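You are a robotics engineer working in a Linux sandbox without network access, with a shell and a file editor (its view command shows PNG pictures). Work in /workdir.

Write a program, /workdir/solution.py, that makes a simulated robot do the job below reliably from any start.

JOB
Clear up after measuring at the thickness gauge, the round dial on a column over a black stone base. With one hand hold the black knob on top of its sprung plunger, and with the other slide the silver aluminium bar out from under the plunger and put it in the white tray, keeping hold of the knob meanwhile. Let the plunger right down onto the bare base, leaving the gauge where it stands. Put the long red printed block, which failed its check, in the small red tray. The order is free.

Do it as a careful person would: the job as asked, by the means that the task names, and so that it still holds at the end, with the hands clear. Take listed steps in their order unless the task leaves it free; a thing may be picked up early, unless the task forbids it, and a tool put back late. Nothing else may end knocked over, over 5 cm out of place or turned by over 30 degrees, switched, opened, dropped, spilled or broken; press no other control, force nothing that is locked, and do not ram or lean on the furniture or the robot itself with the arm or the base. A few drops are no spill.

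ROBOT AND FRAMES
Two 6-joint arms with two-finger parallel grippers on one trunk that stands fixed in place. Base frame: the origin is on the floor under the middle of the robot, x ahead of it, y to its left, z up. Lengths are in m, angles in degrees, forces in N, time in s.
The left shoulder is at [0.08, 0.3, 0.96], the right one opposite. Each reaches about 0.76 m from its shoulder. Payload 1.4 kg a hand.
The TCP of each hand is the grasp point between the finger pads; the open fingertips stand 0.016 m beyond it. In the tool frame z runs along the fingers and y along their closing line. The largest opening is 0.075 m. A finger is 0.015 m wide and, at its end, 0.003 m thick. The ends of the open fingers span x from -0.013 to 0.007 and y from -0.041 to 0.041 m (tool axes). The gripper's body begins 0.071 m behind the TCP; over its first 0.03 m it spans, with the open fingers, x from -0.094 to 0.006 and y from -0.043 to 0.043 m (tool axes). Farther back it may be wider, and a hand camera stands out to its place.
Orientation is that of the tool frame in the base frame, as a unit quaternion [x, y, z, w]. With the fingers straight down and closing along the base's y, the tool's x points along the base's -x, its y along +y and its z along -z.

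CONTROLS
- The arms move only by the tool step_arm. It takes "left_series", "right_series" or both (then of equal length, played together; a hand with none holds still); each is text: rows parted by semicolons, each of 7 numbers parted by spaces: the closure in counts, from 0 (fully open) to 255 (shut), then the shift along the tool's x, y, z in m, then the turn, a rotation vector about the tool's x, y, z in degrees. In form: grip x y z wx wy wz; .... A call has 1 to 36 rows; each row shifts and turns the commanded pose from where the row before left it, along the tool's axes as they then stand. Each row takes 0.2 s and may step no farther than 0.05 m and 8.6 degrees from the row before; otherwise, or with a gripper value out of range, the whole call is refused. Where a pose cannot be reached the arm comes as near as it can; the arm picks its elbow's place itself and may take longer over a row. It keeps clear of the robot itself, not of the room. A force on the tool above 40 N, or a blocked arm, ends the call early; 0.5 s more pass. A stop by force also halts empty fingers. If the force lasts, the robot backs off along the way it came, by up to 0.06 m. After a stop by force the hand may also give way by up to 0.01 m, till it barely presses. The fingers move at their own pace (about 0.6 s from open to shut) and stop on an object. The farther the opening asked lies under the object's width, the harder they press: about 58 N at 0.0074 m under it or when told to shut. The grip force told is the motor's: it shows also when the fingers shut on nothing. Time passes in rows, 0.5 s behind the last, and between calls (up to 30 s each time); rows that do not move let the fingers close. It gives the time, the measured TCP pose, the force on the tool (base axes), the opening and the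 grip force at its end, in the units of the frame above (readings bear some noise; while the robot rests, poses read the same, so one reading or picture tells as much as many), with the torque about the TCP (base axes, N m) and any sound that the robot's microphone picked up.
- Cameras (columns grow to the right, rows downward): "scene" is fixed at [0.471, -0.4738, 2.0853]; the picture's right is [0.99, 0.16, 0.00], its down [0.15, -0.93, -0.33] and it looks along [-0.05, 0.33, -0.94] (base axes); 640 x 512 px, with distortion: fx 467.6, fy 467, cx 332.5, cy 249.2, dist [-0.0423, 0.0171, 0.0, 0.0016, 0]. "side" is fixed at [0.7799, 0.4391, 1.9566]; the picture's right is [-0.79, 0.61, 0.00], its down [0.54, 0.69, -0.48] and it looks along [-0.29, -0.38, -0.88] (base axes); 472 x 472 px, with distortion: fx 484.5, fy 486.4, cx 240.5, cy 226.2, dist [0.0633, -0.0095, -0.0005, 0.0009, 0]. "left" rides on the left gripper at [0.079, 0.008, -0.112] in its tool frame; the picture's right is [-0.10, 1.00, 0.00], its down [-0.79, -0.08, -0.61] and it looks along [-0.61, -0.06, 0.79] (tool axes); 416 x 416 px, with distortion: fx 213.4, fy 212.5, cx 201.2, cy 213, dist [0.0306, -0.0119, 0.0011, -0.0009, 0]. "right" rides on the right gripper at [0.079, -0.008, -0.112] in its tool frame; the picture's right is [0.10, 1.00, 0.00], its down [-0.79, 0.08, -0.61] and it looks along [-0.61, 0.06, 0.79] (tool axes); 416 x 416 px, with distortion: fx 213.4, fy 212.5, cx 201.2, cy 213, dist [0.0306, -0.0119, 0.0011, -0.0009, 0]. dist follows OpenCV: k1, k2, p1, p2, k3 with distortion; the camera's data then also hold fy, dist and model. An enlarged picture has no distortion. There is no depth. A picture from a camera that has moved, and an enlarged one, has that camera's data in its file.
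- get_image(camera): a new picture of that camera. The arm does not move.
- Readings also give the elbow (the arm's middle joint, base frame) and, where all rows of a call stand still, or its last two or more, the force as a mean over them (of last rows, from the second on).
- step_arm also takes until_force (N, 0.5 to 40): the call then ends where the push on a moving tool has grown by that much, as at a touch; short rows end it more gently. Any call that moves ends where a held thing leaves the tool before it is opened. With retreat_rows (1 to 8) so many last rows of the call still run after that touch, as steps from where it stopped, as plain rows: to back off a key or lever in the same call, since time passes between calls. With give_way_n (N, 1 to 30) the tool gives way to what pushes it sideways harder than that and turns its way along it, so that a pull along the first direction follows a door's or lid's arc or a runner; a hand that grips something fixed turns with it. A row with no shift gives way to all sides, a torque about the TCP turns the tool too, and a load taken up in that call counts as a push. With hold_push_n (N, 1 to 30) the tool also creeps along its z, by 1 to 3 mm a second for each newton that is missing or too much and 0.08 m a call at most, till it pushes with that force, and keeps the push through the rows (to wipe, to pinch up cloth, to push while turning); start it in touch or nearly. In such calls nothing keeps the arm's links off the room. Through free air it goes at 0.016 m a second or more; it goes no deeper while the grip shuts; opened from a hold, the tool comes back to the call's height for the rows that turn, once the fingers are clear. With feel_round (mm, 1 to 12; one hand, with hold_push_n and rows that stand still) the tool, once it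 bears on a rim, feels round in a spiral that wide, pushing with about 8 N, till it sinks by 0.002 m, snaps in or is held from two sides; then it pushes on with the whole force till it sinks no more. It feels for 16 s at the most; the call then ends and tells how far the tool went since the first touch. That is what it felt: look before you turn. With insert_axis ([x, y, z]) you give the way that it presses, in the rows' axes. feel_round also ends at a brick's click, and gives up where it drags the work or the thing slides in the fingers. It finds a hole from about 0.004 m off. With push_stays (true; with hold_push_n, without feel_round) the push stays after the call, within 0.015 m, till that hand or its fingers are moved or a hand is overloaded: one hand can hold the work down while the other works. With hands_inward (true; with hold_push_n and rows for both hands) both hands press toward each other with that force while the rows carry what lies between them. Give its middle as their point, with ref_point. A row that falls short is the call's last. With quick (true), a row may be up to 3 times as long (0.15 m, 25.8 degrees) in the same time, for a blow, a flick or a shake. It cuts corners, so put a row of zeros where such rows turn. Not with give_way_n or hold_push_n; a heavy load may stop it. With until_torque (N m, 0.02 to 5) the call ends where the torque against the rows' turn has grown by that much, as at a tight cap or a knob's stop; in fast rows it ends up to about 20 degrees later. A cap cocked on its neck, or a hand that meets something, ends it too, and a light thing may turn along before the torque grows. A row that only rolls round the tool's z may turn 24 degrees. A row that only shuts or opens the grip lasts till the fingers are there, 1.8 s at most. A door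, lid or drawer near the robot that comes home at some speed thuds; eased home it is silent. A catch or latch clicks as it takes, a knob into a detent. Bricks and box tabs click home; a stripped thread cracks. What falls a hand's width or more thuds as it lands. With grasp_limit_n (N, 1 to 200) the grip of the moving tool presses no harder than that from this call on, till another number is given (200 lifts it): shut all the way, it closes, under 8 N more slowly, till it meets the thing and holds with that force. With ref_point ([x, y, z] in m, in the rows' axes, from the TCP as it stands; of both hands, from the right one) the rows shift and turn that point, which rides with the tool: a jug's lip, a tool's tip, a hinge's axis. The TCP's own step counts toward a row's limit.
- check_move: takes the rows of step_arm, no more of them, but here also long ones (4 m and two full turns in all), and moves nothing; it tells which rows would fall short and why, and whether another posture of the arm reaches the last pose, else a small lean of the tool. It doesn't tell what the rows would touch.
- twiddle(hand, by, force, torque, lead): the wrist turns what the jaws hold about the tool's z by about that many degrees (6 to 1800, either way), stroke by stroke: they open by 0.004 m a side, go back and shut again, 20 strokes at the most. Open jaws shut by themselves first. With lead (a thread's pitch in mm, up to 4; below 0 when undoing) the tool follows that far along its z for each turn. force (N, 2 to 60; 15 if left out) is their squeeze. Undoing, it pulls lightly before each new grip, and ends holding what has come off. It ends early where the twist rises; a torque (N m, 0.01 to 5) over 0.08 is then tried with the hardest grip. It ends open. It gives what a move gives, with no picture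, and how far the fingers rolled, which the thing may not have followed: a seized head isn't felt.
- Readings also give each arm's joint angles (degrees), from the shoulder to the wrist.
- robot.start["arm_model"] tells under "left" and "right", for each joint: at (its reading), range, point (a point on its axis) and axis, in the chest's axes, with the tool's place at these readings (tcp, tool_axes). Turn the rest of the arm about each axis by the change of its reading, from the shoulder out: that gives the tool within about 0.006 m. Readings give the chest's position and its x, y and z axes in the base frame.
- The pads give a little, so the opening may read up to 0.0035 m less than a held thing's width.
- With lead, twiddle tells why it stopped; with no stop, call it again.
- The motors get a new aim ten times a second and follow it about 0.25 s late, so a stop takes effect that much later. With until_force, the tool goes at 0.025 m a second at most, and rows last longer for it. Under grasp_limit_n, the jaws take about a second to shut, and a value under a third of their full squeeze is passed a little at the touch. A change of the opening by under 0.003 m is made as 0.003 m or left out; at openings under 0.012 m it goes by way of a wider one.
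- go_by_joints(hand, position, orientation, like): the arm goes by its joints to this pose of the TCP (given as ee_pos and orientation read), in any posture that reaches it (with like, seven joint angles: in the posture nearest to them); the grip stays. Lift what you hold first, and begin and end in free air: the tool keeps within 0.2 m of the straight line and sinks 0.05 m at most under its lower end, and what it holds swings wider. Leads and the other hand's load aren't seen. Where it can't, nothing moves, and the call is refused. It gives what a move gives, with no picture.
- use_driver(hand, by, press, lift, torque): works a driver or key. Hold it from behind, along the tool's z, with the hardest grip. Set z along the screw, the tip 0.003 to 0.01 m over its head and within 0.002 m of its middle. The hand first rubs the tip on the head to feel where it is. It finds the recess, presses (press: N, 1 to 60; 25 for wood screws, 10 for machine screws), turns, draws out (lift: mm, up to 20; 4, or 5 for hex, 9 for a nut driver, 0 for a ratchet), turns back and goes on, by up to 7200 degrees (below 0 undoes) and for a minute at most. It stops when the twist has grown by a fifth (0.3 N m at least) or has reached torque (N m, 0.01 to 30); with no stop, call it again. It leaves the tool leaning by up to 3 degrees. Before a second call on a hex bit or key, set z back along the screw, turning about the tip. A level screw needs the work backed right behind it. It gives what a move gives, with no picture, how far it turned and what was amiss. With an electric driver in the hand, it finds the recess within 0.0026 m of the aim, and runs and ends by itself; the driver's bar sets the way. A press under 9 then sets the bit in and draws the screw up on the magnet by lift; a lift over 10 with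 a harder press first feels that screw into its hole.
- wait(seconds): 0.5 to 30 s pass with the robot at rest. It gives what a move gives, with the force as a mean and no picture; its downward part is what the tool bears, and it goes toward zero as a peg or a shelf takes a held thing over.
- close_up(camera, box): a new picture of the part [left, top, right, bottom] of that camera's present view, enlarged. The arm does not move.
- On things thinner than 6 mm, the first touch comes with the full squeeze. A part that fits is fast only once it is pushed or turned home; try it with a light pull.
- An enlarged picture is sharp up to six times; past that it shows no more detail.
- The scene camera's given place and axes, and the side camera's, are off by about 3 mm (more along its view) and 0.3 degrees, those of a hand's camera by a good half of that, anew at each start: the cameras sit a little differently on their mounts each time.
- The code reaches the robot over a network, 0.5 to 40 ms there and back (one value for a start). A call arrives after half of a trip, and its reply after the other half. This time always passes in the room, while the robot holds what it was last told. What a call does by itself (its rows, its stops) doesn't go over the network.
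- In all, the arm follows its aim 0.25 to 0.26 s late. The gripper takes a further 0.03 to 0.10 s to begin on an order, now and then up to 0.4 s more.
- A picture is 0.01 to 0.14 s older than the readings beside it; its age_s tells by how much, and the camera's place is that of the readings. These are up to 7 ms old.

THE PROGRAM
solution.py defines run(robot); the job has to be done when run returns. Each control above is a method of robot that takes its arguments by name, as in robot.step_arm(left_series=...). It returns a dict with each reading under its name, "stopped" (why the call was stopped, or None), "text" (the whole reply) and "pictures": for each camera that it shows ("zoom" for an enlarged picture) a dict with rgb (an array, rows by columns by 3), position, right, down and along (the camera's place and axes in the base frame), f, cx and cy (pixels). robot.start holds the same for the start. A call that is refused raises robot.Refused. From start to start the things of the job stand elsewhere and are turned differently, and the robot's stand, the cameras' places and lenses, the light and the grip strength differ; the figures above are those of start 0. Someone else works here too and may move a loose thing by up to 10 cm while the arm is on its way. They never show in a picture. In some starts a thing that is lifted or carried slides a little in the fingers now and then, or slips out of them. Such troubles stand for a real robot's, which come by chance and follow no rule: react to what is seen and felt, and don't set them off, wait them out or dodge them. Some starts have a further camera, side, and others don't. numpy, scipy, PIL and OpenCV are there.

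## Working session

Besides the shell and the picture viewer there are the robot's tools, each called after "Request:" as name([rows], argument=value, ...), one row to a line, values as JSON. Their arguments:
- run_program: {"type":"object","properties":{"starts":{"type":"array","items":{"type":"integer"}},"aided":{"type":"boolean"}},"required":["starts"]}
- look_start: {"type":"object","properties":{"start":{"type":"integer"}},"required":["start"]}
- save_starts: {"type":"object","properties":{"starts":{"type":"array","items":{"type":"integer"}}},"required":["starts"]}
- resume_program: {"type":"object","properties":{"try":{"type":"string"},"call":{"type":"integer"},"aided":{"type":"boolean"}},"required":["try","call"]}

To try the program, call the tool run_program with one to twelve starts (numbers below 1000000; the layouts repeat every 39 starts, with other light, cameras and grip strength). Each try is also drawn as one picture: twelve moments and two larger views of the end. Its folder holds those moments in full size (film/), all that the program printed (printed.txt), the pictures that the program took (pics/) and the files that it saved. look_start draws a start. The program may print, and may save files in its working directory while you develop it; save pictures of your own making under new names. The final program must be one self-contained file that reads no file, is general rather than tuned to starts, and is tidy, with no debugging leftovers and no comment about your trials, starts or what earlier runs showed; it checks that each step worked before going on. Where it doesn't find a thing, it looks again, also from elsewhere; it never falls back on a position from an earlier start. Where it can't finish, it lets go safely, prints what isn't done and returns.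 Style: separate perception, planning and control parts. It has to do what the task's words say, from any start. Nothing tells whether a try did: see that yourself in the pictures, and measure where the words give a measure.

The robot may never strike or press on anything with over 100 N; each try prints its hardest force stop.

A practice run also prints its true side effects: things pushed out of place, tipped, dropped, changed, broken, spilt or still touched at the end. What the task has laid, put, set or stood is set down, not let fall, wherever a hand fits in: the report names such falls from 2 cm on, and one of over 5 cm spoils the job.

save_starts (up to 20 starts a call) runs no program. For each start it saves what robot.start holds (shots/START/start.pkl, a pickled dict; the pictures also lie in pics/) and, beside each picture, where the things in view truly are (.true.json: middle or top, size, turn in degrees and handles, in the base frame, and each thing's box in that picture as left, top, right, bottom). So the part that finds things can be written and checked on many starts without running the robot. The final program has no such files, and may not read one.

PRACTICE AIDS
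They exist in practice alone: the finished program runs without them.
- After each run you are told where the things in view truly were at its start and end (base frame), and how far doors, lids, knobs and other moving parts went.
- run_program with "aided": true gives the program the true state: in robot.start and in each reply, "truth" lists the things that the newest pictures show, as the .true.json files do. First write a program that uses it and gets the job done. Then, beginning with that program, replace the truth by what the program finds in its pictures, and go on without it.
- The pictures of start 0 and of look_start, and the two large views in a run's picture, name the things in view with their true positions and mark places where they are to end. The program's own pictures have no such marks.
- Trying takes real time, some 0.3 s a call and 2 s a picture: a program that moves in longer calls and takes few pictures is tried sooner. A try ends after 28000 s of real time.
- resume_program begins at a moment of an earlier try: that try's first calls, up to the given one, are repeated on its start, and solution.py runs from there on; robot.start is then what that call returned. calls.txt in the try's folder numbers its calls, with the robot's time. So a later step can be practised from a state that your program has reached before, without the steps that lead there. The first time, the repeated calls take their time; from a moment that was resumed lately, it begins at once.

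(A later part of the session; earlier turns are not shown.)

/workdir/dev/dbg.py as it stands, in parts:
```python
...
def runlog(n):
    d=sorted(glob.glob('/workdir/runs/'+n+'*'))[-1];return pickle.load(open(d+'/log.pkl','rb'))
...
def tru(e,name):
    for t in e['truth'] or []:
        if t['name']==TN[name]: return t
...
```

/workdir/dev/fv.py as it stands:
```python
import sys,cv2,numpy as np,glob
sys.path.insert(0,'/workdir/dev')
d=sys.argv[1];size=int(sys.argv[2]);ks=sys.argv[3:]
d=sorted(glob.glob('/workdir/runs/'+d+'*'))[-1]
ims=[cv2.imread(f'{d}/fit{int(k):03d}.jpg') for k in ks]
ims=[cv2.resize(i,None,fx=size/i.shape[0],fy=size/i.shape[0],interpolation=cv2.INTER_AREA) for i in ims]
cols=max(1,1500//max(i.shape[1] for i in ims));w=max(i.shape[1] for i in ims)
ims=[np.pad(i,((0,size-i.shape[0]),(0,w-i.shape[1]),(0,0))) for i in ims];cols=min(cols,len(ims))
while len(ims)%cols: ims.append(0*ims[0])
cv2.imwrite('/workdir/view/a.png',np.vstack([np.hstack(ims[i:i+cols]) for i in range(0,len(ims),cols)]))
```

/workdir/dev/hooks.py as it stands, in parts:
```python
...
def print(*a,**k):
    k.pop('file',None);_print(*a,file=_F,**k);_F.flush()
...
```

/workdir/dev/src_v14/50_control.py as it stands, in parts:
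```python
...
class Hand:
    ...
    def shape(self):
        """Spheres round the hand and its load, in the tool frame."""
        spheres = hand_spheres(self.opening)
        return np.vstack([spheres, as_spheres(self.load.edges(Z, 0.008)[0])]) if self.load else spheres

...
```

Request:
run_program(starts=[299,300,301,302,304,306], aided=true)

```text
start 299: the program ran to its end; ended at 401 s after 320 calls; force stops 0; side effects: rough block tipped; picture: runs/016_start299/film.png
truly, at the start (base frame, m): thickness gauge lifting knob middle [0.497, -0.02, 1.087], slid to 0.0195 (shut 0.0, open 0.04); profile offcut middle [0.502, -0.01, 0.91], turned -90.0 degrees; flake tray middle [0.519, 0.282, 0.88], turned 152.0 degrees; rough printed block middle [0.581, -0.22, 0.872], turned -149.0 degrees; red parts tray middle [0.621, -0.398, 0.873], turned -16.0 degrees; thickness gauge middle [0.53, -0.02, 0.975], turned -90.0 degrees; thickness gauge zero button middle [0.48, -0.02, 1.003], slid to -0.0 (shut 0.0, open 0.003); assembly bench prints drawer middle [0.646, -0.47, 0.745], slid to 0.0 (shut 0.0, open 0.33); thickness gauge power switch middle [0.56, -0.02, 1.037], turned to -12.0 degrees (shut -12.0, open 12.0); assembly bench fittings drawer middle [0.646, 0.08, 0.745], slid to 0.0 (shut 0.0, open 0.33); printed gear middle [0.76, 0.27, 0.869], turned -90.0 degrees; printed knob middle [0.75, -0.17, 0.871], turned -90.0 degrees; ribbon roll middle [0.78, -0.34, 0.881], turned -90.0 degrees; ribbon roll middle [0.78, -0.25, 0.881], turned -90.0 degrees; printed housing middle [0.78, 0.36, 0.869], turned -90.0 degrees; battery cell middle [0.765, -0.46, 0.869], turned -90.0 degrees
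truly, at the end (base frame, m): thickness gauge lifting knob middle [0.497, -0.02, 1.067], slid to -0.0 (shut 0.0, open 0.04); profile offcut middle [0.52, 0.284, 0.874], turned 26.0 degrees; flake tray middle [0.519, 0.282, 0.88], turned 152.0 degrees; rough printed block middle [0.615, -0.345, 0.88], turned -17.0 degrees; red parts tray middle [0.621, -0.398, 0.873], turned -16.0 degrees; thickness gauge zero button middle [0.48, -0.02, 1.003], slid to -0.0 (shut 0.0, open 0.003); thickness gauge middle [0.53, -0.02, 0.975], turned -90.0 degrees; thickness gauge power switch middle [0.56, -0.02, 1.037], turned to -12.0 degrees (shut -12.0, open 12.0); assembly bench prints drawer middle [0.646, -0.47, 0.745], slid to 0.0 (shut 0.0, open 0.33); printed gear middle [0.76, 0.27, 0.869], turned -90.0 degrees
truly, parts that move: thickness gauge lifting knob slides from 0 (shut) to 40 (open) mm: 19.5 at the start, -0 to 30.9 on the way, -0 at the end; thickness gauge zero button slides from 0 (shut) to 3 (open) mm: -0 at the start, -0 to -0 on the way, -0 at the end; assembly bench prints drawer slides from 0 (shut) to 330 (open) mm: 0 at the start, 0 to 0 on the way, 0 at the end; thickness gauge power switch turns from -12 (shut) to 12 (open) degrees: -12 at the start, -12 to -12 on the way, -12 at the end; assembly bench fittings drawer slides from 0 (shut) to 330 (open) mm: 0 at the start, 0 to 0 on the way, 0 at the end; second printed roller bearing slides from 0 (shut) to 6 (open) mm: 0 at the start, 0 to 0 on the way, 0 at the end; first printed roller bearing slides from 0 (shut) to 6 (open) mm: 0 at the start, 0 to 0 on the way, 0 at the end; third printed roller bearing slides from 0 (shut) to 6 (open) mm: 0 at the start, 0 to 0 on the way, 0 at the end
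  34.9 injected drop of block
  68.7 the block is not squarely between the fingers
 138.8 the block is not squarely between the fingers
 192.8 the block is not squarely between the fingers
 231.2 the right arm does not reach that far
 233.5 the block or the red tray is out of reach
 233.5 the block is out of reach
 233.5 the block or the red tray is out of reach
 233.5 the block is out of reach
NOT DONE putting the block in the red tray the block is out of reach
 307.6 injected drop of bar

start 300: the program ran to its end; ended at 175 s after 133 calls; force stops 0; side effects: none; picture: runs/016_start300/film.png
truly, at the start (base frame, m): thickness gauge lifting knob middle [0.547, 0.03, 1.087], slid to 0.0195 (shut 0.0, open 0.04); profile offcut middle [0.552, 0.04, 0.91], turned -90.0 degrees; flake tray middle [0.616, 0.287, 0.88], turned 130.0 degrees; rough printed block middle [0.591, -0.23, 0.872], turned -77.0 degrees; red parts tray middle [0.672, -0.434, 0.873], turned 124.0 degrees; thickness gauge zero button middle [0.53, 0.03, 1.003], slid to -0.0 (shut 0.0, open 0.003); thickness gauge middle [0.58, 0.03, 0.975], turned -90.0 degrees; assembly bench prints drawer middle [0.696, -0.42, 0.745], slid to 0.0 (shut 0.0, open 0.33); assembly bench fittings drawer middle [0.696, 0.13, 0.745], slid to 0.0 (shut 0.0, open 0.33); thickness gauge power switch middle [0.61, 0.03, 1.037], turned to -12.0 degrees (shut -12.0, open 12.0); printed gear middle [0.81, 0.32, 0.869], turned -90.0 degrees; battery cell middle [0.815, -0.41, 0.869], turned -90.0 degrees; ribbon roll middle [0.83, -0.29, 0.881], turned -90.0 degrees; printed knob middle [0.8, -0.12, 0.871], turned -90.0 degrees; ribbon roll middle [0.83, -0.2, 0.881], turned -90.0 degrees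; printed housing middle [0.83, 0.41, 0.869], turned -90.0 degrees
truly, at the end (base frame, m): thickness gauge lifting knob middle [0.547, 0.03, 1.067], slid to -0.0 (shut 0.0, open 0.04); profile offcut middle [0.55, 0.113, 0.897], turned -86.0 degrees; flake tray middle [0.616, 0.287, 0.88], turned 130.0 degrees; rough printed block middle [0.677, -0.44, 0.876], turned -144.0 degrees; red parts tray middle [0.675, -0.439, 0.873], turned 126.0 degrees; thickness gauge zero button middle [0.531, 0.03, 1.003], slid to -0.0 (shut 0.0, open 0.003); thickness gauge middle [0.58, 0.03, 0.975], turned -90.0 degrees; thickness gauge power switch middle [0.61, 0.03, 1.037], turned to -12.0 degrees (shut -12.0, open 12.0)
truly, parts that move: thickness gauge lifting knob slides from 0 (shut) to 40 (open) mm: 19.5 at the start, -0 to 28.5 on the way, -0 at the end; thickness gauge zero button slides from 0 (shut) to 3 (open) mm: -0 at the start, -0 to -0 on the way, -0 at the end; assembly bench prints drawer slides from 0 (shut) to 330 (open) mm: 0 at the start, 0 to 0 on the way, 0 at the end; assembly bench fittings drawer slides from 0 (shut) to 330 (open) mm: 0 at the start, 0 to 0 on the way, 0 at the end; thickness gauge power switch turns from -12 (shut) to 12 (open) degrees: -12 at the start, -12 to -12 on the way, -12 at the end; second printed roller bearing slides from 0 (shut) to 6 (open) mm: 0 at the start, 0 to 0 on the way, 0 at the end; first printed roller bearing slides from 0 (shut) to 6 (open) mm: 0 at the start, 0 to 0 on the way, 0 at the end; third printed roller bearing slides from 0 (shut) to 6 (open) mm: 0 at the start, 0 to 0 on the way, 0 at the end
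  37.0 injected drop of block
  74.0 the block is not squarely between the fingers
 150.7 injected drop of bar
CRASH TypeError("can't multiply sequence by non-int of type 'numpy.bool'")

start 301: the program ran to its end; ended at 558 s after 963 calls; force stops 0; side effects: none; picture: runs/016_start301/film.png
truly, at the start (base frame, m): thickness gauge lifting knob middle [0.497, -0.02, 1.087], slid to 0.0195 (shut 0.0, open 0.04); profile offcut middle [0.502, -0.01, 0.91], turned -90.0 degrees; flake tray middle [0.579, 0.306, 0.88], turned -98.0 degrees; rough printed block middle [0.549, -0.224, 0.872], turned -166.0 degrees; red parts tray middle [0.611, -0.419, 0.873], turned -96.0 degrees; thickness gauge middle [0.53, -0.02, 0.975], turned -90.0 degrees; thickness gauge zero button middle [0.48, -0.02, 1.003], slid to -0.0 (shut 0.0, open 0.003); assembly bench prints drawer middle [0.646, -0.47, 0.745], slid to 0.0 (shut 0.0, open 0.33); thickness gauge power switch middle [0.56, -0.02, 1.037], turned to -12.0 degrees (shut -12.0, open 12.0); assembly bench fittings drawer middle [0.646, 0.08, 0.745], slid to 0.0 (shut 0.0, open 0.33); printed gear middle [0.76, 0.27, 0.869], turned -90.0 degrees; printed knob middle [0.75, -0.17, 0.871], turned -90.0 degrees; ribbon roll middle [0.78, -0.34, 0.881], turned -90.0 degrees; ribbon roll middle [0.78, -0.25, 0.881], turned -90.0 degrees; printed housing middle [0.78, 0.36, 0.869], turned -90.0 degrees; battery cell middle [0.765, -0.46, 0.869], turned -90.0 degrees
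truly, at the end (base frame, m): thickness gauge lifting knob middle [0.497, -0.02, 1.067], slid to -0.0 (shut 0.0, open 0.04); profile offcut middle [0.502, 0.063, 0.897], turned -96.0 degrees; flake tray middle [0.579, 0.306, 0.88], turned -98.0 degrees; rough printed block middle [0.625, -0.418, 0.876], turned 168.0 degrees; red parts tray middle [0.622, -0.418, 0.873], turned -101.0 degrees; thickness gauge zero button middle [0.48, -0.02, 1.003], slid to -0.0 (shut 0.0, open 0.003); thickness gauge middle [0.53, -0.02, 0.975], turned -90.0 degrees; thickness gauge power switch middle [0.56, -0.02, 1.037], turned to -12.0 degrees (shut -12.0, open 12.0); assembly bench prints drawer middle [0.646, -0.47, 0.745], slid to 0.0 (shut 0.0, open 0.33); printed gear middle [0.76, 0.27, 0.869], turned -90.0 degrees
truly, parts that move: thickness gauge lifting knob slides from 0 (shut) to 40 (open) mm: 19.5 at the start, 0 to 31 on the way, -0 at the end; thickness gauge zero button slides from 0 (shut) to 3 (open) mm: -0 at the start, -0 to -0 on the way, -0 at the end; assembly bench prints drawer slides from 0 (shut) to 330 (open) mm: 0 at the start, 0 to 0 on the way, 0 at the end; thickness gauge power switch turns from -12 (shut) to 12 (open) degrees: -12 at the start, -12 to -12 on the way, -12 at the end; assembly bench fittings drawer slides from 0 (shut) to 330 (open) mm: 0 at the start, 0 to 0 on the way, 0 at the end; cell tester cradle spring contact slides from 0 (shut) to 5 (open) mm: -0 at the start, -0 to -0 on the way, -0 at the end; second printed roller bearing slides from 0 (shut) to 6 (open) mm: 0 at the start, 0 to 0 on the way, 0 at the end; first printed roller bearing slides from 0 (shut) to 6 (open) mm: 0 at the start, 0 to 0 on the way, 0 at the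 end
  35.8 injected drop of block
 110.1 the block or the red tray is out of reach
 110.1 the red tray cannot be brought within reach
 208.9 the block is not to be seen
 284.7 the block or the red tray is out of reach
 284.7 the red tray cannot be brought within reach
 377.1 the block is not to be seen
 532.8 injected drop of bar
CRASH TypeError("can't multiply sequence by non-int of type 'numpy.bool'")

start 302: the program ran to its end; ended at 410 s after 281 calls; force stops 0; side effects: rough block tipped; picture: runs/016_start302/film.png
truly, at the start (base frame, m): thickness gauge lifting knob middle [0.497, 0.08, 1.087], slid to 0.0195 (shut 0.0, open 0.04); profile offcut middle [0.502, 0.09, 0.91], turned -90.0 degrees; flake tray middle [0.659, 0.249, 0.88], turned -61.0 degrees; rough printed block middle [0.57, -0.141, 0.872], turned -102.0 degrees; red parts tray middle [0.607, -0.349, 0.873], turned 172.0 degrees; thickness gauge middle [0.53, 0.08, 0.975], turned -90.0 degrees; assembly bench prints drawer middle [0.646, -0.37, 0.745], slid to 0.0 (shut 0.0, open 0.33); assembly bench fittings drawer middle [0.646, 0.18, 0.745], slid to 0.0 (shut 0.0, open 0.33); thickness gauge power switch middle [0.56, 0.08, 1.037], turned to -12.0 degrees (shut -12.0, open 12.0); printed gear middle [0.76, 0.37, 0.869], turned -90.0 degrees; battery cell middle [0.765, -0.36, 0.869], turned -90.0 degrees; ribbon roll middle [0.78, -0.24, 0.881], turned -90.0 degrees; printed bracket middle [0.75, 0.12, 0.877], turned -90.0 degrees; first printed roller bearing middle [0.79, 0.28, 0.879], slid to 0.0 (shut 0.0, open 0.006); printed roller middle [0.79, 0.28, 0.868], turned -90.0 degrees; second printed roller bearing middle [0.78, 0.19, 0.879], slid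 to 0.0 (shut 0.0, open 0.006)
truly, at the end (base frame, m): 
truly, parts that move: thickness gauge lifting knob slides from 0 (shut) to 40 (open) mm: 19.5 at the start, 19.5 to 19.5 on the way, 19.5 at the end; assembly bench prints drawer slides from 0 (shut) to 330 (open) mm: 0 at the start, 0 to 0 on the way, 0 at the end; assembly bench fittings drawer slides from 0 (shut) to 330 (open) mm: 0 at the start, 0 to 0 on the way, 0 at the end; thickness gauge power switch turns from -12 (shut) to 12 (open) degrees: -12 at the start, -12 to -12 on the way, -12 at the end; first printed roller bearing slides from 0 (shut) to 6 (open) mm: 0 at the start, 0 to 0 on the way, 0 at the end; second printed roller bearing slides from 0 (shut) to 6 (open) mm: 0 at the start, 0 to 0 on the way, 0 at the end; thickness gauge zero button slides from 0 (shut) to 3 (open) mm: -0 at the start, -0 to -0 on the way, -0 at the end; cell tester cradle spring contact slides from 0 (shut) to 5 (open) mm: -0 at the start, -0 to -0 on the way, -0 at the end
  20.7 the block is not where it was
  66.1 injected drop of block
 258.8 the right arm has no free way
 258.8 the right arm has no free way
 258.8 the right arm has no free way
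 258.8 the right arm has no free way
 258.8 the right arm has no free way
 258.8 the right arm has no free way
 258.8 the right arm has no free way
NOT DONE putting the bar in the white tray the right arm has no free way
 345.8 injected drop of bar

start 304: the program ran to its end; ended at 379 s after 229 calls; force stops 0; side effects: profile on the floor; picture: runs/016_start304/film.png
truly, at the start (base frame, m): thickness gauge lifting knob middle [0.497, 0.03, 1.087], slid to 0.0195 (shut 0.0, open 0.04); profile offcut middle [0.502, 0.04, 0.91], turned -90.0 degrees; flake tray middle [0.544, 0.303, 0.88], turned -75.0 degrees; rough printed block middle [0.483, -0.323, 0.872], turned -166.0 degrees; red parts tray middle [0.606, -0.314, 0.873], turned -168.0 degrees; thickness gauge middle [0.53, 0.03, 0.975], turned -90.0 degrees; assembly bench prints drawer middle [0.646, -0.42, 0.745], slid to 0.0 (shut 0.0, open 0.33); thickness gauge zero button middle [0.48, 0.03, 1.003], slid to -0.0 (shut 0.0, open 0.003); assembly bench fittings drawer middle [0.646, 0.13, 0.745], slid to 0.0 (shut 0.0, open 0.33); thickness gauge power switch middle [0.56, 0.03, 1.037], turned to -12.0 degrees (shut -12.0, open 12.0); printed gear middle [0.76, 0.32, 0.869], turned -90.0 degrees; ribbon roll middle [0.78, -0.29, 0.881], turned -90.0 degrees; battery cell middle [0.765, -0.41, 0.869], turned -90.0 degrees; second printed housing brass insert middle [0.78, 0.41, 0.881], slid to 0.0 (shut 0.0, open 0.006); printed housing middle [0.78, 0.41, 0.869], turned -90.0 degrees; ribbon roll middle [0.78, -0.2, 0.881], turned -90.0 degrees
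truly, at the end (base frame, m): thickness gauge lifting knob middle [0.497, 0.03, 1.067], slid to -0.0 (shut 0.0, open 0.04); profile offcut middle [0.266, 0.096, 0.01], turned 151.0 degrees; flake tray middle [0.545, 0.305, 0.88], turned -75.0 degrees; rough printed block middle [0.6, -0.316, 0.876], turned -77.0 degrees; red parts tray middle [0.6, -0.315, 0.873], turned -168.0 degrees; thickness gauge zero button middle [0.48, 0.03, 1.003], slid to -0.0 (shut 0.0, open 0.003); thickness gauge middle [0.53, 0.03, 0.975], turned -90.0 degrees; thickness gauge power switch middle [0.56, 0.03, 1.037], turned to -12.0 degrees (shut -12.0, open 12.0); assembly bench prints drawer middle [0.646, -0.42, 0.745], slid to 0.0 (shut 0.0, open 0.33); assembly bench fittings drawer middle [0.646, 0.13, 0.745], slid to 0.0 (shut 0.0, open 0.33); printed gear middle [0.76, 0.32, 0.869], turned -90.0 degrees
truly, parts that move: thickness gauge lifting knob slides from 0 (shut) to 40 (open) mm: 19.5 at the start, 0 to 36.2 on the way, -0 at the end; assembly bench prints drawer slides from 0 (shut) to 330 (open) mm: 0 at the start, 0 to 0 on the way, 0 at the end; thickness gauge zero button slides from 0 (shut) to 3 (open) mm: -0 at the start, -0 to -0 on the way, -0 at the end; assembly bench fittings drawer slides from 0 (shut) to 330 (open) mm: 0 at the start, 0 to 0 on the way, 0 at the end; thickness gauge power switch turns from -12 (shut) to 12 (open) degrees: -12 at the start, -12 to -12 on the way, -12 at the end; second printed housing brass insert slides from 0 (shut) to 6 (open) mm: 0 at the start, 0 to 0 on the way, 0 at the end; second printed roller bearing slides from 0 (shut) to 6 (open) mm: 0 at the start, 0 to 0 on the way, 0 at the end; first printed roller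 bearing slides from 0 (shut) to 6 (open) mm: 0 at the start, 0 to 0 on the way, 0 at the end
  41.0 injected drop of block
  90.4 the red tray is not where it was
 168.5 injected drop of bar
 205.8 the bar is not where it was
 239.8 the bar is not where it was
 272.1 the bar is not where it was
 300.2 the bar is not where it was
 329.8 the bar is not where it was
 359.9 the bar is not where it was
NOT DONE putting the bar in the white tray the bar is not where it was

start 306: the program ran to its end; ended at 270 s after 209 calls; force stops 0; side effects: none; picture: runs/016_start306/film.png
truly, at the start (base frame, m): thickness gauge lifting knob middle [0.497, 0.03, 1.087], slid to 0.0195 (shut 0.0, open 0.04); profile offcut middle [0.502, 0.04, 0.91], turned -90.0 degrees; flake tray middle [0.625, 0.262, 0.88], turned -119.0 degrees; rough printed block middle [0.525, -0.287, 0.872], turned -147.0 degrees; red parts tray middle [0.589, -0.424, 0.873], turned -66.0 degrees; thickness gauge middle [0.53, 0.03, 0.975], turned -90.0 degrees; thickness gauge zero button middle [0.48, 0.03, 1.003], slid to -0.0 (shut 0.0, open 0.003); assembly bench prints drawer middle [0.646, -0.42, 0.745], slid to 0.0 (shut 0.0, open 0.33); assembly bench fittings drawer middle [0.646, 0.13, 0.745], slid to 0.0 (shut 0.0, open 0.33); thickness gauge power switch middle [0.56, 0.03, 1.037], turned to -12.0 degrees (shut -12.0, open 12.0); printed gear middle [0.76, 0.32, 0.869], turned -90.0 degrees; ribbon roll middle [0.78, -0.29, 0.881], turned -90.0 degrees; battery cell middle [0.765, -0.41, 0.869], turned -90.0 degrees; ribbon roll middle [0.78, -0.2, 0.881], turned -90.0 degrees; printed knob middle [0.75, -0.12, 0.871], turned -90.0 degrees; printed housing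 middle [0.78, 0.41, 0.869], turned -90.0 degrees
truly, at the end (base frame, m): thickness gauge lifting knob middle [0.497, 0.03, 1.067], slid to -0.0 (shut 0.0, open 0.04); profile offcut middle [0.631, 0.27, 0.874], turned 7.0 degrees; flake tray middle [0.628, 0.268, 0.88], turned -119.0 degrees; rough printed block middle [0.589, -0.423, 0.876], turned -157.0 degrees; red parts tray middle [0.589, -0.422, 0.873], turned -64.0 degrees; thickness gauge zero button middle [0.48, 0.03, 1.003], slid to -0.0 (shut 0.0, open 0.003); thickness gauge power switch middle [0.56, 0.03, 1.037], turned to -12.0 degrees (shut -12.0, open 12.0); thickness gauge middle [0.53, 0.03, 0.975], turned -90.0 degrees; assembly bench prints drawer middle [0.646, -0.42, 0.745], slid to 0.0 (shut 0.0, open 0.33); assembly bench fittings drawer middle [0.646, 0.13, 0.745], slid to 0.0 (shut 0.0, open 0.33); printed gear middle [0.76, 0.32, 0.869], turned -90.0 degrees
truly, parts that move: thickness gauge lifting knob slides from 0 (shut) to 40 (open) mm: 19.5 at the start, -0 to 32.9 on the way, -0 at the end; thickness gauge zero button slides from 0 (shut) to 3 (open) mm: -0 at the start, -0 to -0 on the way, -0 at the end; assembly bench prints drawer slides from 0 (shut) to 330 (open) mm: 0 at the start, 0 to 0 on the way, 0 at the end; assembly bench fittings drawer slides from 0 (shut) to 330 (open) mm: 0 at the start, 0 to 0 on the way, 0 at the end; thickness gauge power switch turns from -12 (shut) to 12 (open) degrees: -12 at the start, -12 to -12 on the way, -12 at the end; cell tester cradle spring contact slides from 0 (shut) to 5 (open) mm: -0 at the start, -0 to -0 on the way, -0 at the end; second printed roller bearing slides from 0 (shut) to 6 (open) mm: 0 at the start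, 0 to 0 on the way, 0 at the end; first printed roller bearing slides from 0 (shut) to 6 (open) mm: 0 at the start, 0 to 0 on the way, 0 at the end
  37.7 injected drop of block
 182.6 injected drop of bar
```

```bash
cd /workdir/dev; f(){ awk -v a=$2 -v b=$3 '$1+0>=a && $1+0<=b' ../runs/016_start$1/log.txt | grep -vE "settle|creep|recover|  open|depart| load " | cut -c1-135; }; f 299 34 100; echo; f 300 36 100; tail -12 ../runs/016_start300/log.txt | cut -c1-150
```

```text
  34.9 SETBACK injected drop of block
  38.0 put r block,red tray
  38.0 locate r red tray
  38.0 trace r block
  38.0 inspect r block
  40.7   look#13 r red tray 1 [0.68] [465] corr [ 0.   0.4 -3.2] [-1.1  0.1  0. ] own [-0.1 -0.4  0.3]
  40.7   round#14 0.021 True 0.62/147 [ 0.611 -0.399  0.892] tilt 20
  40.7 pick r block,red tray
  40.7    plan choose_grasp w40 o66 hp[ 0. 40.] x-19
  52.4 view r red tray,block
  53.8   look#15 r red tray,block 2 [0.63 0.52] [442 238] corr [-0.5 -0.6 -1.6] [-0.  0. -0.] own [-0.2  0.5  0.4  0.3 -0.1  0.4  0.1  
  53.8   examine#16 side red tray 0.71 [ 0.623 -0.397  0.873] -16 [0.71]
  53.8    plan choose_grasp w40 o66 hp[ 0. 40.] x-19
  53.8 reach_down r red tray,block
  57.3   look#17 r red tray,block 2 [0.74 0.58] [342 226] corr [0.4 0.5 0.9] [ 0.3 -0.2  0.1] own [-0.9 -0.   0.6  0.3  0.5  0.   0.   
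  57.3 align r red tray,block
  61.7   look#18 r red tray,block 2 [0.74 0.58] [358 237] corr [-0.3  0.1 -0.9] [0.1 0.1 0. ] own [ 0.3 -0.5 -0.4  0.1 -0.2  0.   0.   
  61.7 descend r 
  65.8 take r block
  68.7    grip r (40,) 0.0 29.4
  68.7 SETBACK the block is not squarely between the fingers
  72.3 put r block,red tray
  72.3 locate r red tray
  72.3   examine#19 side red tray 0.74 [ 0.623 -0.397  0.873] -16 [0.74]
  72.3 trace r block
  72.3 inspect r block
  75.3   look#20 r red tray 1 [0.64] [494] corr [ 0.2  0.1 -0.6] [ 0.4 -0.1 -0. ] own [-0.1  0.3  0. ]
  75.3   round#21 0.021 True 0.73/171 [ 0.598 -0.394  0.897] tilt 37
  75.3 pick r block,red tray
  75.3    plan choose_grasp w40 o71 hp[10. 30.] x-28
  85.3 view r red tray,block
  86.8   look#22 r red tray,block 2 [0.71 0.62] [467 187] corr [-0.6  0.2  0.2] [ 0.4  0.1 -0. ] own [ 1.4 -0.5 -2.   0.2 -0.7  0.5  0.
  86.8   examine#23 side red tray 0.72 [ 0.623 -0.397  0.873] -16 [0.72]
  86.8    plan choose_grasp w40 o66 hp[ 0. 30.] x-19
  86.8 reach_down r red tray,block
  90.7   look#24 r red tray,block 2 [0.76 0.63] [350 183] corr [ 0.5 -0.1  1.1] [-0.3 -0.3 -0.1] own [-0.4 -0.1  0.9 -0.3  0.7 -0.4  0.
  90.7 align r red tray,block
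  98.5   look#25 r red tray,block 2 [0.73 0.6 ] [416 197] corr [-0.4 -1.5  0.1] [-0.   0.  -0.1] own [ 0.1 -1.1 -0.1  0.3  0.3  0.2  0.

  37.0 SETBACK injected drop of block
  38.1 put r block,red tray
  38.1 locate r red tray
  38.1 trace r block
  38.1 inspect r block
  41.4   look#13 r red tray 1 [0.71] [303] corr [-0.5  2.7 -1.5] [ 0.1 -0.1  0.8] own [ 0.3 -0.3 -1.2]
  41.4   round#14 0.021 True 0.89/200 [ 0.665 -0.441  0.887] tilt 19
  41.4 pick r block,red tray
  41.4    plan choose_grasp w40 o75 hp[20. 30.] x-19
  55.2 view r red tray,block
  57.2   look#15 r red tray,block 2 [0.76 0.82] [379 266] corr [-0.  -1.3 -0.3] [ 0.5 -0.2 -0.1] own [ 0.1 -0.1 -0.  -0.  -0.  -0.2  0.
  57.2   examine#16 side red tray 0.77 [ 0.675 -0.431  0.873] -57 [0.77]
  57.2    plan choose_grasp w40 o75 hp[20. 30.] x-19
  57.2 reach_down r red tray,block
  64.2   look#17 r red tray,block 2 [0.74 0.74] [383 264] corr [ 0.4  2.1 -0.2] [ 0.5 -0.7  0.2] own [ 0.2 -0.1 -0.1  0.1 -0.4  0.2  0.
  64.2 align r red tray,block
  67.5   look#18 r red tray,block 2 [0.75 0.78] [390 274] corr [ 0.  -0.1 -0.9] [ 0.1 -0.  -0. ] own [ 0.1 -0.1  0.   0.1 -0.2 -0.1 -0.
  67.5 descend r 
  70.7 take r block
  74.0    grip r (40,) 0.0 8.6
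  74.0 SETBACK the block is not squarely between the fingers
  77.4 put r block,red tray
  77.4 locate r red tray
  77.4   examine#19 side red tray 0.78 [ 0.678 -0.434  0.873] -54 [0.78]
  77.4 trace r block
  77.4 inspect r block
  81.1   look#20 r red tray 1 [0.79] [265] corr [-1.2  1.4  1. ] [-0.5  0.9 -0.6] own [-0.1 -0.8  1.7]
  81.1   round#21 0.021 True 0.90/133 [ 0.67  -0.444  0.875] tilt 0
  81.1 stand_down l 
  81.1 stand_down r 
  81.1    plan end_grasp w20 o40 hp[ 0. 28.] x-48 c1.2
  81.1    plan end_grasp w20 o40 hp[180.  40.] x48 c1.2
  81.1 locate l white tray
  81.1   examine#22 scene white tray 0.82 [0.613 0.279 0.88 ] 40 [0.82]
  81.1 locate r gauge
  81.1   examine#23 scene gauge 0.73 [0.577 0.023 0.975] -0 [0.73 0.64 0.76]
  81.1    plan end_grasp w20 o40 hp[180.  40.] x48 c1.2
  81.1    plan end_grasp w20 o40 hp[180.  40.] x16 c0.9
  81.1 hold_knob r 
  87.5 view r gauge,plunger,bar
  92.3   look#24 r gauge,plunger,bar 3 [0.67 0.65 0.72] [355  93 214] corr [ 2.6 -4.5 -2.6] [-0.5 -1.1 -0. ] own [-0.3  0.   0.1 -0.2 -
  94.7   look#25 r gauge,plunger 2 [0.66 0.58] [235  91] corr [ 1.9  0.7 -1.6] [-1.1 -0.3  0.4] own [-0.2 -0.1 -0.2  0.1]
  97.2   look#26 r gauge,plunger 2 [0.73 0.63] [274 119] corr [ 0.7  0.  -0.2] [-0.2 -0.1 -0. ] own [-0.1 -0.2 -0.1  0.1]
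  97.2 align r gauge,plunger
  98.5   look#27 r gauge,plunger 2 [0.72 0.64] [269 121] corr [ 0.2  0.1 -0. ] [-0.1  0.  -0.1] own [-0.  -0.1 -0.   0.1]
                                                        ~~~~~~~~~~~~^^^^^^^^^^^^^^^^^^^^^^^^^^^^^^^^^^^^^^^^^^^
  File "solution.py", line 2273, in persist
    step(*arguments)
    ~~~~^^^^^^^^^^^^
  File "solution.py", line 2377, in clear_gauge
    if BAR in eyes.gauge_parts():
              ~~~~~~~~~~~~~~~~^^
  File "solution.py", line 978, in gauge_parts
    return [GAUGE, PLUNGER] + [BAR] * (self.knows(BAR) and lies_on(self[BAR], self[GAUGE]))
                              ~~~~~~^~~~~~~~~~~~~~~~~~~~~~~~~~~~~~~~~~~~~~~~~~~~~~~~~~~~~~~
TypeError: can't multiply sequence by non-int of type 'numpy.bool'
real 528 s, cpu 47
```

```bash
cd /workdir/dev; python fv.py 016_start299 400 12 14 18 21 25 28; cp ../view/a.png ../view/b.png; python fv.py 016_start300 400 14 15 18; python - <<'EOF'
import cv2,numpy as np
a=cv2.imread('/workdir/view/a.png');b=cv2.imread('/workdir/view/b.png');cv2.imwrite('/workdir/view/a.png',np.vstack([b,a[:,:b.shape[1]]]))
EOF
python - <<'EOF'
from dbg import *
for n,ks in(('016_start299',(14,18,21,25,28)),('016_start300',(14,18))):
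    L=runlog(n)
    for k in ks:
        e=L['fits'][k];b=tru(e,'block');print(n,k,b and {x:b[x] for x in b if x not in('name','box')})
EOF
```

```text
016_start299 14 {'centre': [0.615, -0.345, 0.88], 'size': [0.04, 0.07, 0.025], 'yaw': -17.0, 'tilt': 90, 'foot_top_z': [0.86, 0.9]}
016_start299 18 {'centre': [0.615, -0.345, 0.88], 'size': [0.04, 0.07, 0.025], 'yaw': -17.0, 'tilt': 90, 'foot_top_z': [0.86, 0.9]}
016_start299 21 {'centre': [0.615, -0.345, 0.88], 'size': [0.04, 0.07, 0.025], 'yaw': -17.0, 'tilt': 90, 'foot_top_z': [0.86, 0.9]}
016_start299 25 {'centre': [0.615, -0.345, 0.88], 'size': [0.04, 0.07, 0.025], 'yaw': -17.0, 'tilt': 90, 'foot_top_z': [0.86, 0.9]}
016_start299 28 {'centre': [0.615, -0.345, 0.88], 'size': [0.04, 0.07, 0.025], 'yaw': -17.0, 'tilt': 90, 'foot_top_z': [0.86, 0.9]}
016_start300 14 {'centre': [0.67, -0.435, 0.887], 'size': [0.04, 0.07, 0.025], 'yaw': -152.0, 'tilt': 19, 'foot_top_z': [0.864, 0.911]}
016_start300 18 {'centre': [0.67, -0.435, 0.887], 'size': [0.04, 0.07, 0.025], 'yaw': -152.0, 'tilt': 19, 'foot_top_z': [0.864, 0.911]}
```

View /workdir/view/a.png

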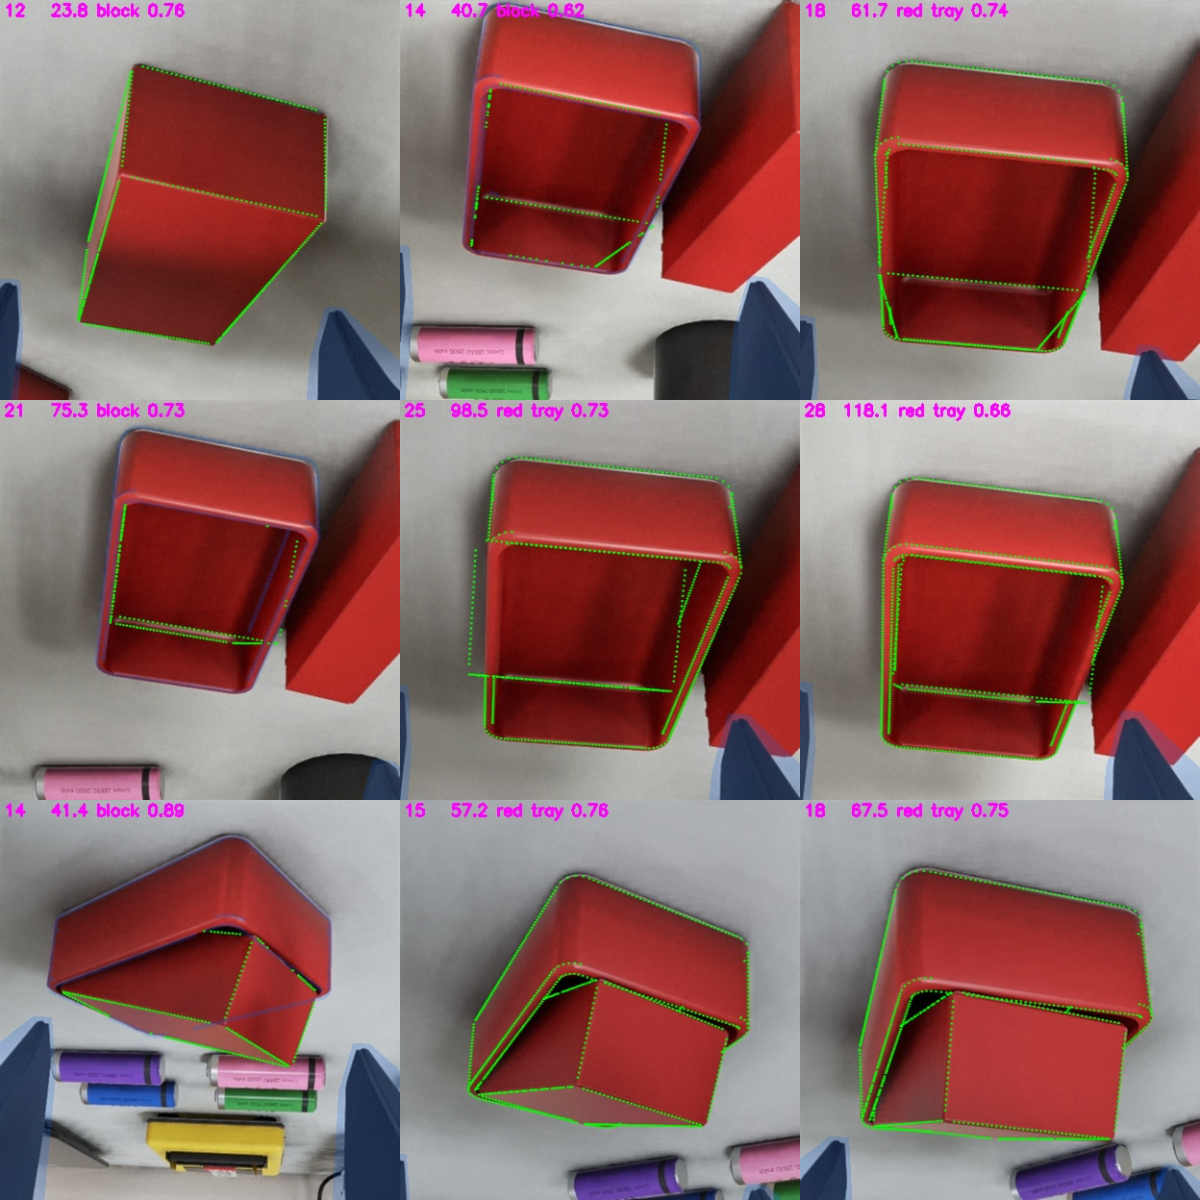

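```bash
cd /workdir/dev; f(){ awk -v a=$2 -v b=$3 '$1+0>=a && $1+0<=b' ../runs/016_start$1/log.txt | grep -vE "settle|creep|recover|  open|depart| load |look#|locate|align|descend|trace|examine.*tray" | cut -c1-115; }; f 302 66 262 | head -50; echo; f 301 35 135 | head -30; echo; f 304 160 206
```

```text
  66.1 SETBACK injected drop of block
  67.2 put r block,red tray
  67.2 inspect r block
  69.9   round#21 0.021 False 0.11/248 [ 0.627 -0.317  0.898] tilt 36
  69.9   round#22 0.054 True 0.71/168 [ 0.641 -0.254  0.871] tilt 0
  69.9   examine#23 scene block 0.46 [ 0.638 -0.256  0.872] -33 [0.46]
  69.9   examine#24 scene block 0.46 [ 0.638 -0.256  0.872] -33 [0.46]
  69.9   examine#25 scene block 0.46 [ 0.639 -0.256  0.872] -33 [0.46]
  69.9   examine#26 scene block 0.48 [ 0.638 -0.256  0.872] -33 [0.48]
  69.9   examine#27 scene block 0.19 [0.912 0.25  0.872] 83 [0.22]
  69.9   examine#28 scene block 0.03 [0.931 0.219 0.872] -71 [0.29]
  69.9   examine#29 scene block 0.19 [ 0.771 -0.359  0.872] -90 [0.28]
  69.9   examine#30 scene block 0.00 [ 0.792 -0.373  0.872] -90 [0.34]
  69.9   examine#31 scene block 0.02 [0.928 0.246 0.872] 56 [0.14]
  69.9   examine#32 side block 0.19 [0.92  0.233 0.872] 81 [0.31]
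  69.9   examine#33 side block 0.19 [0.892 0.2   0.872] -66 [0.19]
  69.9   examine#35 side block 0.00 [ 0.604 -0.356  0.872] -6 [0.81]
  69.9   examine#36 side block 0.15 [0.744 0.746 0.872] -91 [0.36]
  91.2   examine#37 scene block 0.47 [ 0.638 -0.256  0.872] -33 [0.47]
  91.2   examine#38 scene block 0.47 [ 0.638 -0.256  0.872] -33 [0.47]
  91.2   examine#39 scene block 0.15 [ 0.615 -0.257  0.872] 44 [0.15]
  91.2   examine#40 scene block 0.45 [ 0.638 -0.256  0.872] -33 [0.45]
  91.2   examine#41 scene block 0.23 [0.914 0.25  0.872] 86 [0.29]
  91.2   examine#42 scene block 0.18 [0.915 0.201 0.872] -71 [0.18]
  91.2   examine#43 scene block 0.13 [ 0.774 -0.374  0.872] -90 [0.29]
  91.2   examine#44 scene block 0.16 [ 0.643 -0.246  0.872] -5 [0.16]
  91.2   examine#45 scene block 0.00 [ 0.792 -0.373  0.872] -90 [0.34]
  91.2   examine#46 side block 0.21 [0.899 0.251 0.872] 72 [0.21]
  91.2   examine#47 side block 0.04 [0.94  0.239 0.872] -66 [0.3]
  91.2   examine#48 side block 0.43 [ 0.588 -0.34   0.872] -91 [0.43]
  91.2   examine#49 side block 0.15 [0.744 0.757 0.872] -90 [0.38]
  91.2 park r 
  98.0   examine#51 scene block 0.54 [ 0.638 -0.255  0.872] -32 [0.33]
  98.0 pick r block,red tray
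  98.0    plan choose_grasp w40 o66 hp[ 0. 45.] x-19
 100.0 view r block
 102.8    plan choose_grasp w40 o66 hp[ 0. 45.] x-19
 102.8 reach_down r block
 112.4 take r block
 114.3    grip r (40,) 39.1 38.4
 116.2 lay r red tray
 129.1 let_go r 
 130.9 rise_from r red tray
 133.7   round#60 0.021 True 0.88/177 [ 0.604 -0.35   0.876] tilt 0
 133.7 stand_down l 
 133.7 stand_down r 
 133.7    plan end_grasp w20 o40 hp[ 0. 32.] x-48 c0.9
 133.7    plan end_grasp w20 o40 hp[180.  34.] x48 c1.0
 133.7   examine#62 scene gauge 0.74 [0.529 0.078 0.975] -0 [0.74 0.76 0.71]
 133.7    plan end_grasp w20 o40 hp[ 0. 32.] x-48 c0.9

  35.8 SETBACK injected drop of block
  36.7 put r block,red tray
  47.4 park r 
  58.4 inspect r block
  73.2   round#73 0.021 False 0.54/223 [ 0.606 -0.427  0.872] tilt 0
  73.2   round#74 0.054 False 0.51/132 [ 0.61  -0.429  0.872] tilt 1
  73.2   examine#75 scene block 0.27 [0.745 0.673 0.872] -91 [0.5]
  73.2   examine#76 scene block 0.06 [0.754 0.29  0.872] 77 [0.16]
  73.2   examine#77 scene block 0.07 [0.759 0.249 0.872] -26 [0.11]
  73.2   examine#78 scene block 0.06 [0.73  0.261 0.872] -1 [0.13]
  73.2   examine#79 scene block 0.15 [0.763 0.658 0.872] -0 [0.4]
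  73.2   examine#80 scene block 0.06 [ 0.783 -0.246  0.872] -7 [0.26]
  73.2   examine#81 side block 0.40 [ 0.609 -0.415  0.872] 83 [0.4]
  73.2   examine#82 side block 0.39 [ 0.608 -0.415  0.872] 79 [0.39]
  73.2   examine#83 side block 0.30 [ 0.626 -0.403  0.872] -10 [0.3]
  73.2   examine#84 side block 0.08 [0.942 0.133 0.872] 65 [0.25]
  73.2   examine#85 side block 0.04 [0.765 0.293 0.872] 54 [0.14]
  73.2   examine#86 side block 0.05 [0.748 0.258 0.872] -90 [0.12]
  73.2   examine#87 side block 0.27 [ 0.627 -0.401  0.872] -2 [0.27]
  92.8   examine#88 scene block 0.29 [0.749 0.673 0.872] -90 [0.56]
  92.8   examine#89 scene block 0.08 [0.751 0.286 0.872] -92 [0.18]
  92.8   examine#90 scene block 0.07 [0.74  0.266 0.872] -74 [0.12]
  92.8   examine#91 scene block 0.15 [0.763 0.658 0.872] 0 [0.39]
  92.8   examine#92 scene block 0.05 [ 0.782 -0.246  0.872] -5 [0.25]
  92.8   examine#93 scene block 0.05 [ 0.776 -0.355  0.872] -28 [0.23]
  92.8   examine#94 side block 0.41 [ 0.609 -0.416  0.872] 83 [0.41]
  92.8   examine#95 side block 0.29 [ 0.617 -0.409  0.872] -83 [0.29]
  92.8   examine#96 side block 0.24 [ 0.635 -0.411  0.872] -69 [0.24]
  92.8   examine#97 side block 0.07 [0.941 0.132 0.872] 68 [0.24]
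  92.8   examine#98 side block 0.40 [ 0.609 -0.416  0.872] 82 [0.4]

 164.4 put l bar,white tray
 164.4 lay l white tray
 168.5 SETBACK injected drop of bar
 169.7   !! None ['heard: thud']
 169.7 inspect l bar
 174.1   round#41 0.021 False 0.10/603 [0.507 0.213 0.895] tilt 37
 174.1   round#42 0.054 False 0.16/305 [0.494 0.255 0.87 ] tilt 0
 174.1   examine#43 side bar 0.03 [0.529 0.218 0.901] 125 [0.03]
 174.1   examine#44 scene bar 0.52 [0.8   0.689 0.87 ] -90 [0.52]
 174.1   examine#45 scene bar 0.58 [0.56 0.26 0.87] 15 [0.58]
 174.1   examine#46 scene bar 0.50 [0.8   0.655 0.87 ] -90 [0.5]
 174.1   examine#47 scene bar 0.72 [0.561 0.18  0.87 ] -81 [0.72]
 174.1 put l bar,white tray
 174.1   examine#49 scene bar 0.73 [0.561 0.179 0.87 ] -81 [0.73]
 174.1 pick l bar,white tray
 174.1    plan choose_grasp w20 o46 hp[ 0. 50.] x0
 200.2 view l bar
 205.8 SETBACK the bar is not where it was
 205.8 inspect l bar
```

View /workdir/runs/016_start302/film.png

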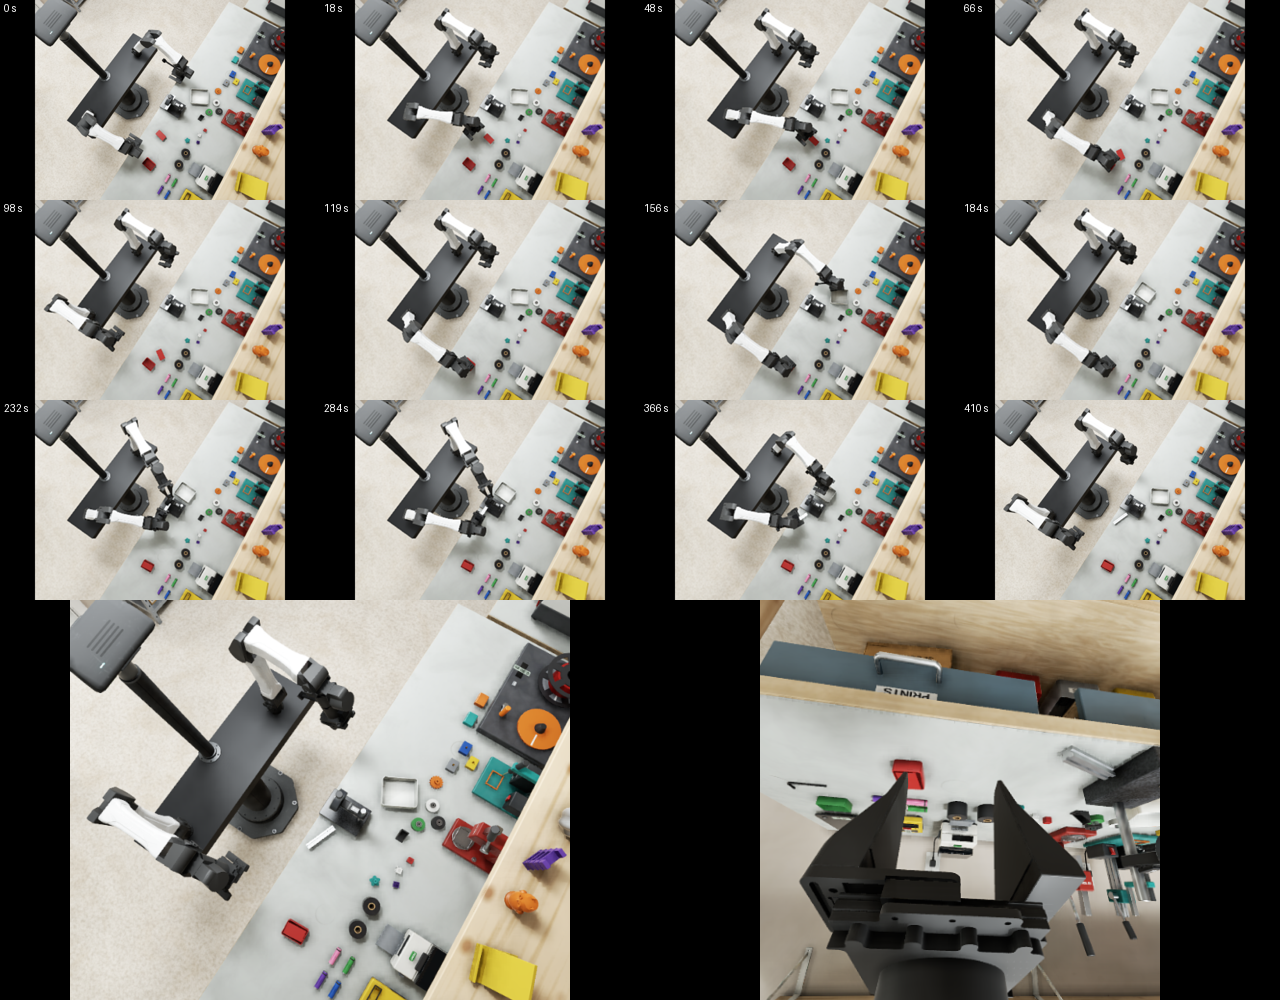

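```bash
cd /workdir/dev; awk '$1+0>=35 && $1+0<=73.2' ../runs/016_start301/log.txt | grep -E "tray" | cut -c1-115 | awk 'NR<5 || NR>46' | head -20; python fv.py 016_start301 400 13 72 73 ; cp ../view/a.png ../view/b.png; python fv.py 016_start304 400 45 47 50; python - <<'EOF'
import cv2,numpy as np
a=cv2.imread('/workdir/view/a.png');b=cv2.imread('/workdir/view/b.png');cv2.imwrite('/workdir/view/a.png',np.vstack([b,a[:,:b.shape[1]]]))
EOF
python - <<'EOF'
from dbg import *
for n,ks in(('016_start301',(72,73)),):
    L=runlog(n)
    for k in ks:
        e=L['fits'][k]
        for q in('block','red tray'): b=tru(e,q);print(n,k,b and {x:b[x] for x in b if x not in('name','box')})
EOF
```

```text
  36.7 put r block,red tray
  36.7 locate r red tray
  36.7   examine#13 side red tray 0.40 [ 0.615 -0.42   0.873] 81 [0.4]
  36.7   examine#14 scene red tray 0.17 [ 0.735 -0.473  0.873] 86 [0.22]
  58.4   examine#57 side red tray 0.39 [ 0.615 -0.419  0.873] 81 [0.39]
  58.4   examine#58 side red tray 0.44 [ 0.615 -0.419  0.873] 81 [0.44]
  58.4   examine#59 side red tray 0.38 [ 0.629 -0.41   0.873] -9 [0.38]
  58.4   examine#60 side red tray 0.10 [0.941 0.127 0.873] 81 [0.32]
  58.4   examine#61 side red tray 0.17 [ 0.624 -0.429  0.873] -30 [0.17]
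  58.4   examine#62 side red tray 0.25 [0.916 0.112 0.873] -90 [0.28]
  58.4   examine#63 side red tray 0.13 [ 0.605 -0.41   0.873] 47 [0.13]
  58.4   examine#64 side red tray 0.03 [0.754 0.251 0.873] -70 [0.12]
  58.4   examine#65 right red tray 0.57 [0.873 0.123 0.873] 85 [0.57]
  58.4   examine#66 right red tray 0.00 [0.715 0.129 0.873] 38 [0.36]
  58.4   examine#67 right red tray 0.00 [0.772 0.094 0.873] 36 [0.44]
  58.4   examine#68 right red tray 0.00 [0.704 0.046 0.873] 35 [0.44]
  58.4   examine#69 right red tray 0.14 [0.838 0.144 0.873] 37 [0.27]
  58.4   examine#70 right red tray 0.46 [ 0.611 -0.42   0.873] 82 [0.46]
  58.4   examine#71 right red tray 0.06 [0.679 0.217 0.873] 36 [0.19]
  58.4   examine#72 right red tray 0.21 [0.833 0.084 0.873] 52 [0.29]
016_start301 72 {'centre': [0.619, -0.407, 0.889], 'size': [0.04, 0.07, 0.025], 'yaw': 169.0, 'tilt': 23, 'foot_top_z': [0.864, 0.914]}
016_start301 72 {'centre': [0.617, -0.419, 0.873], 'size': [0.08, 0.056, 0.026], 'yaw': -99.0, 'tilt': 0, 'foot_top_z': [0.86, 0.886]}
016_start301 73 {'centre': [0.619, -0.407, 0.889], 'size': [0.04, 0.07, 0.025], 'yaw': 169.0, 'tilt': 23, 'foot_top_z': [0.864, 0.914]}
016_start301 73 {'centre': [0.617, -0.419, 0.873], 'size': [0.08, 0.056, 0.026], 'yaw': -99.0, 'tilt': 0, 'foot_top_z': [0.86, 0.886]}
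```

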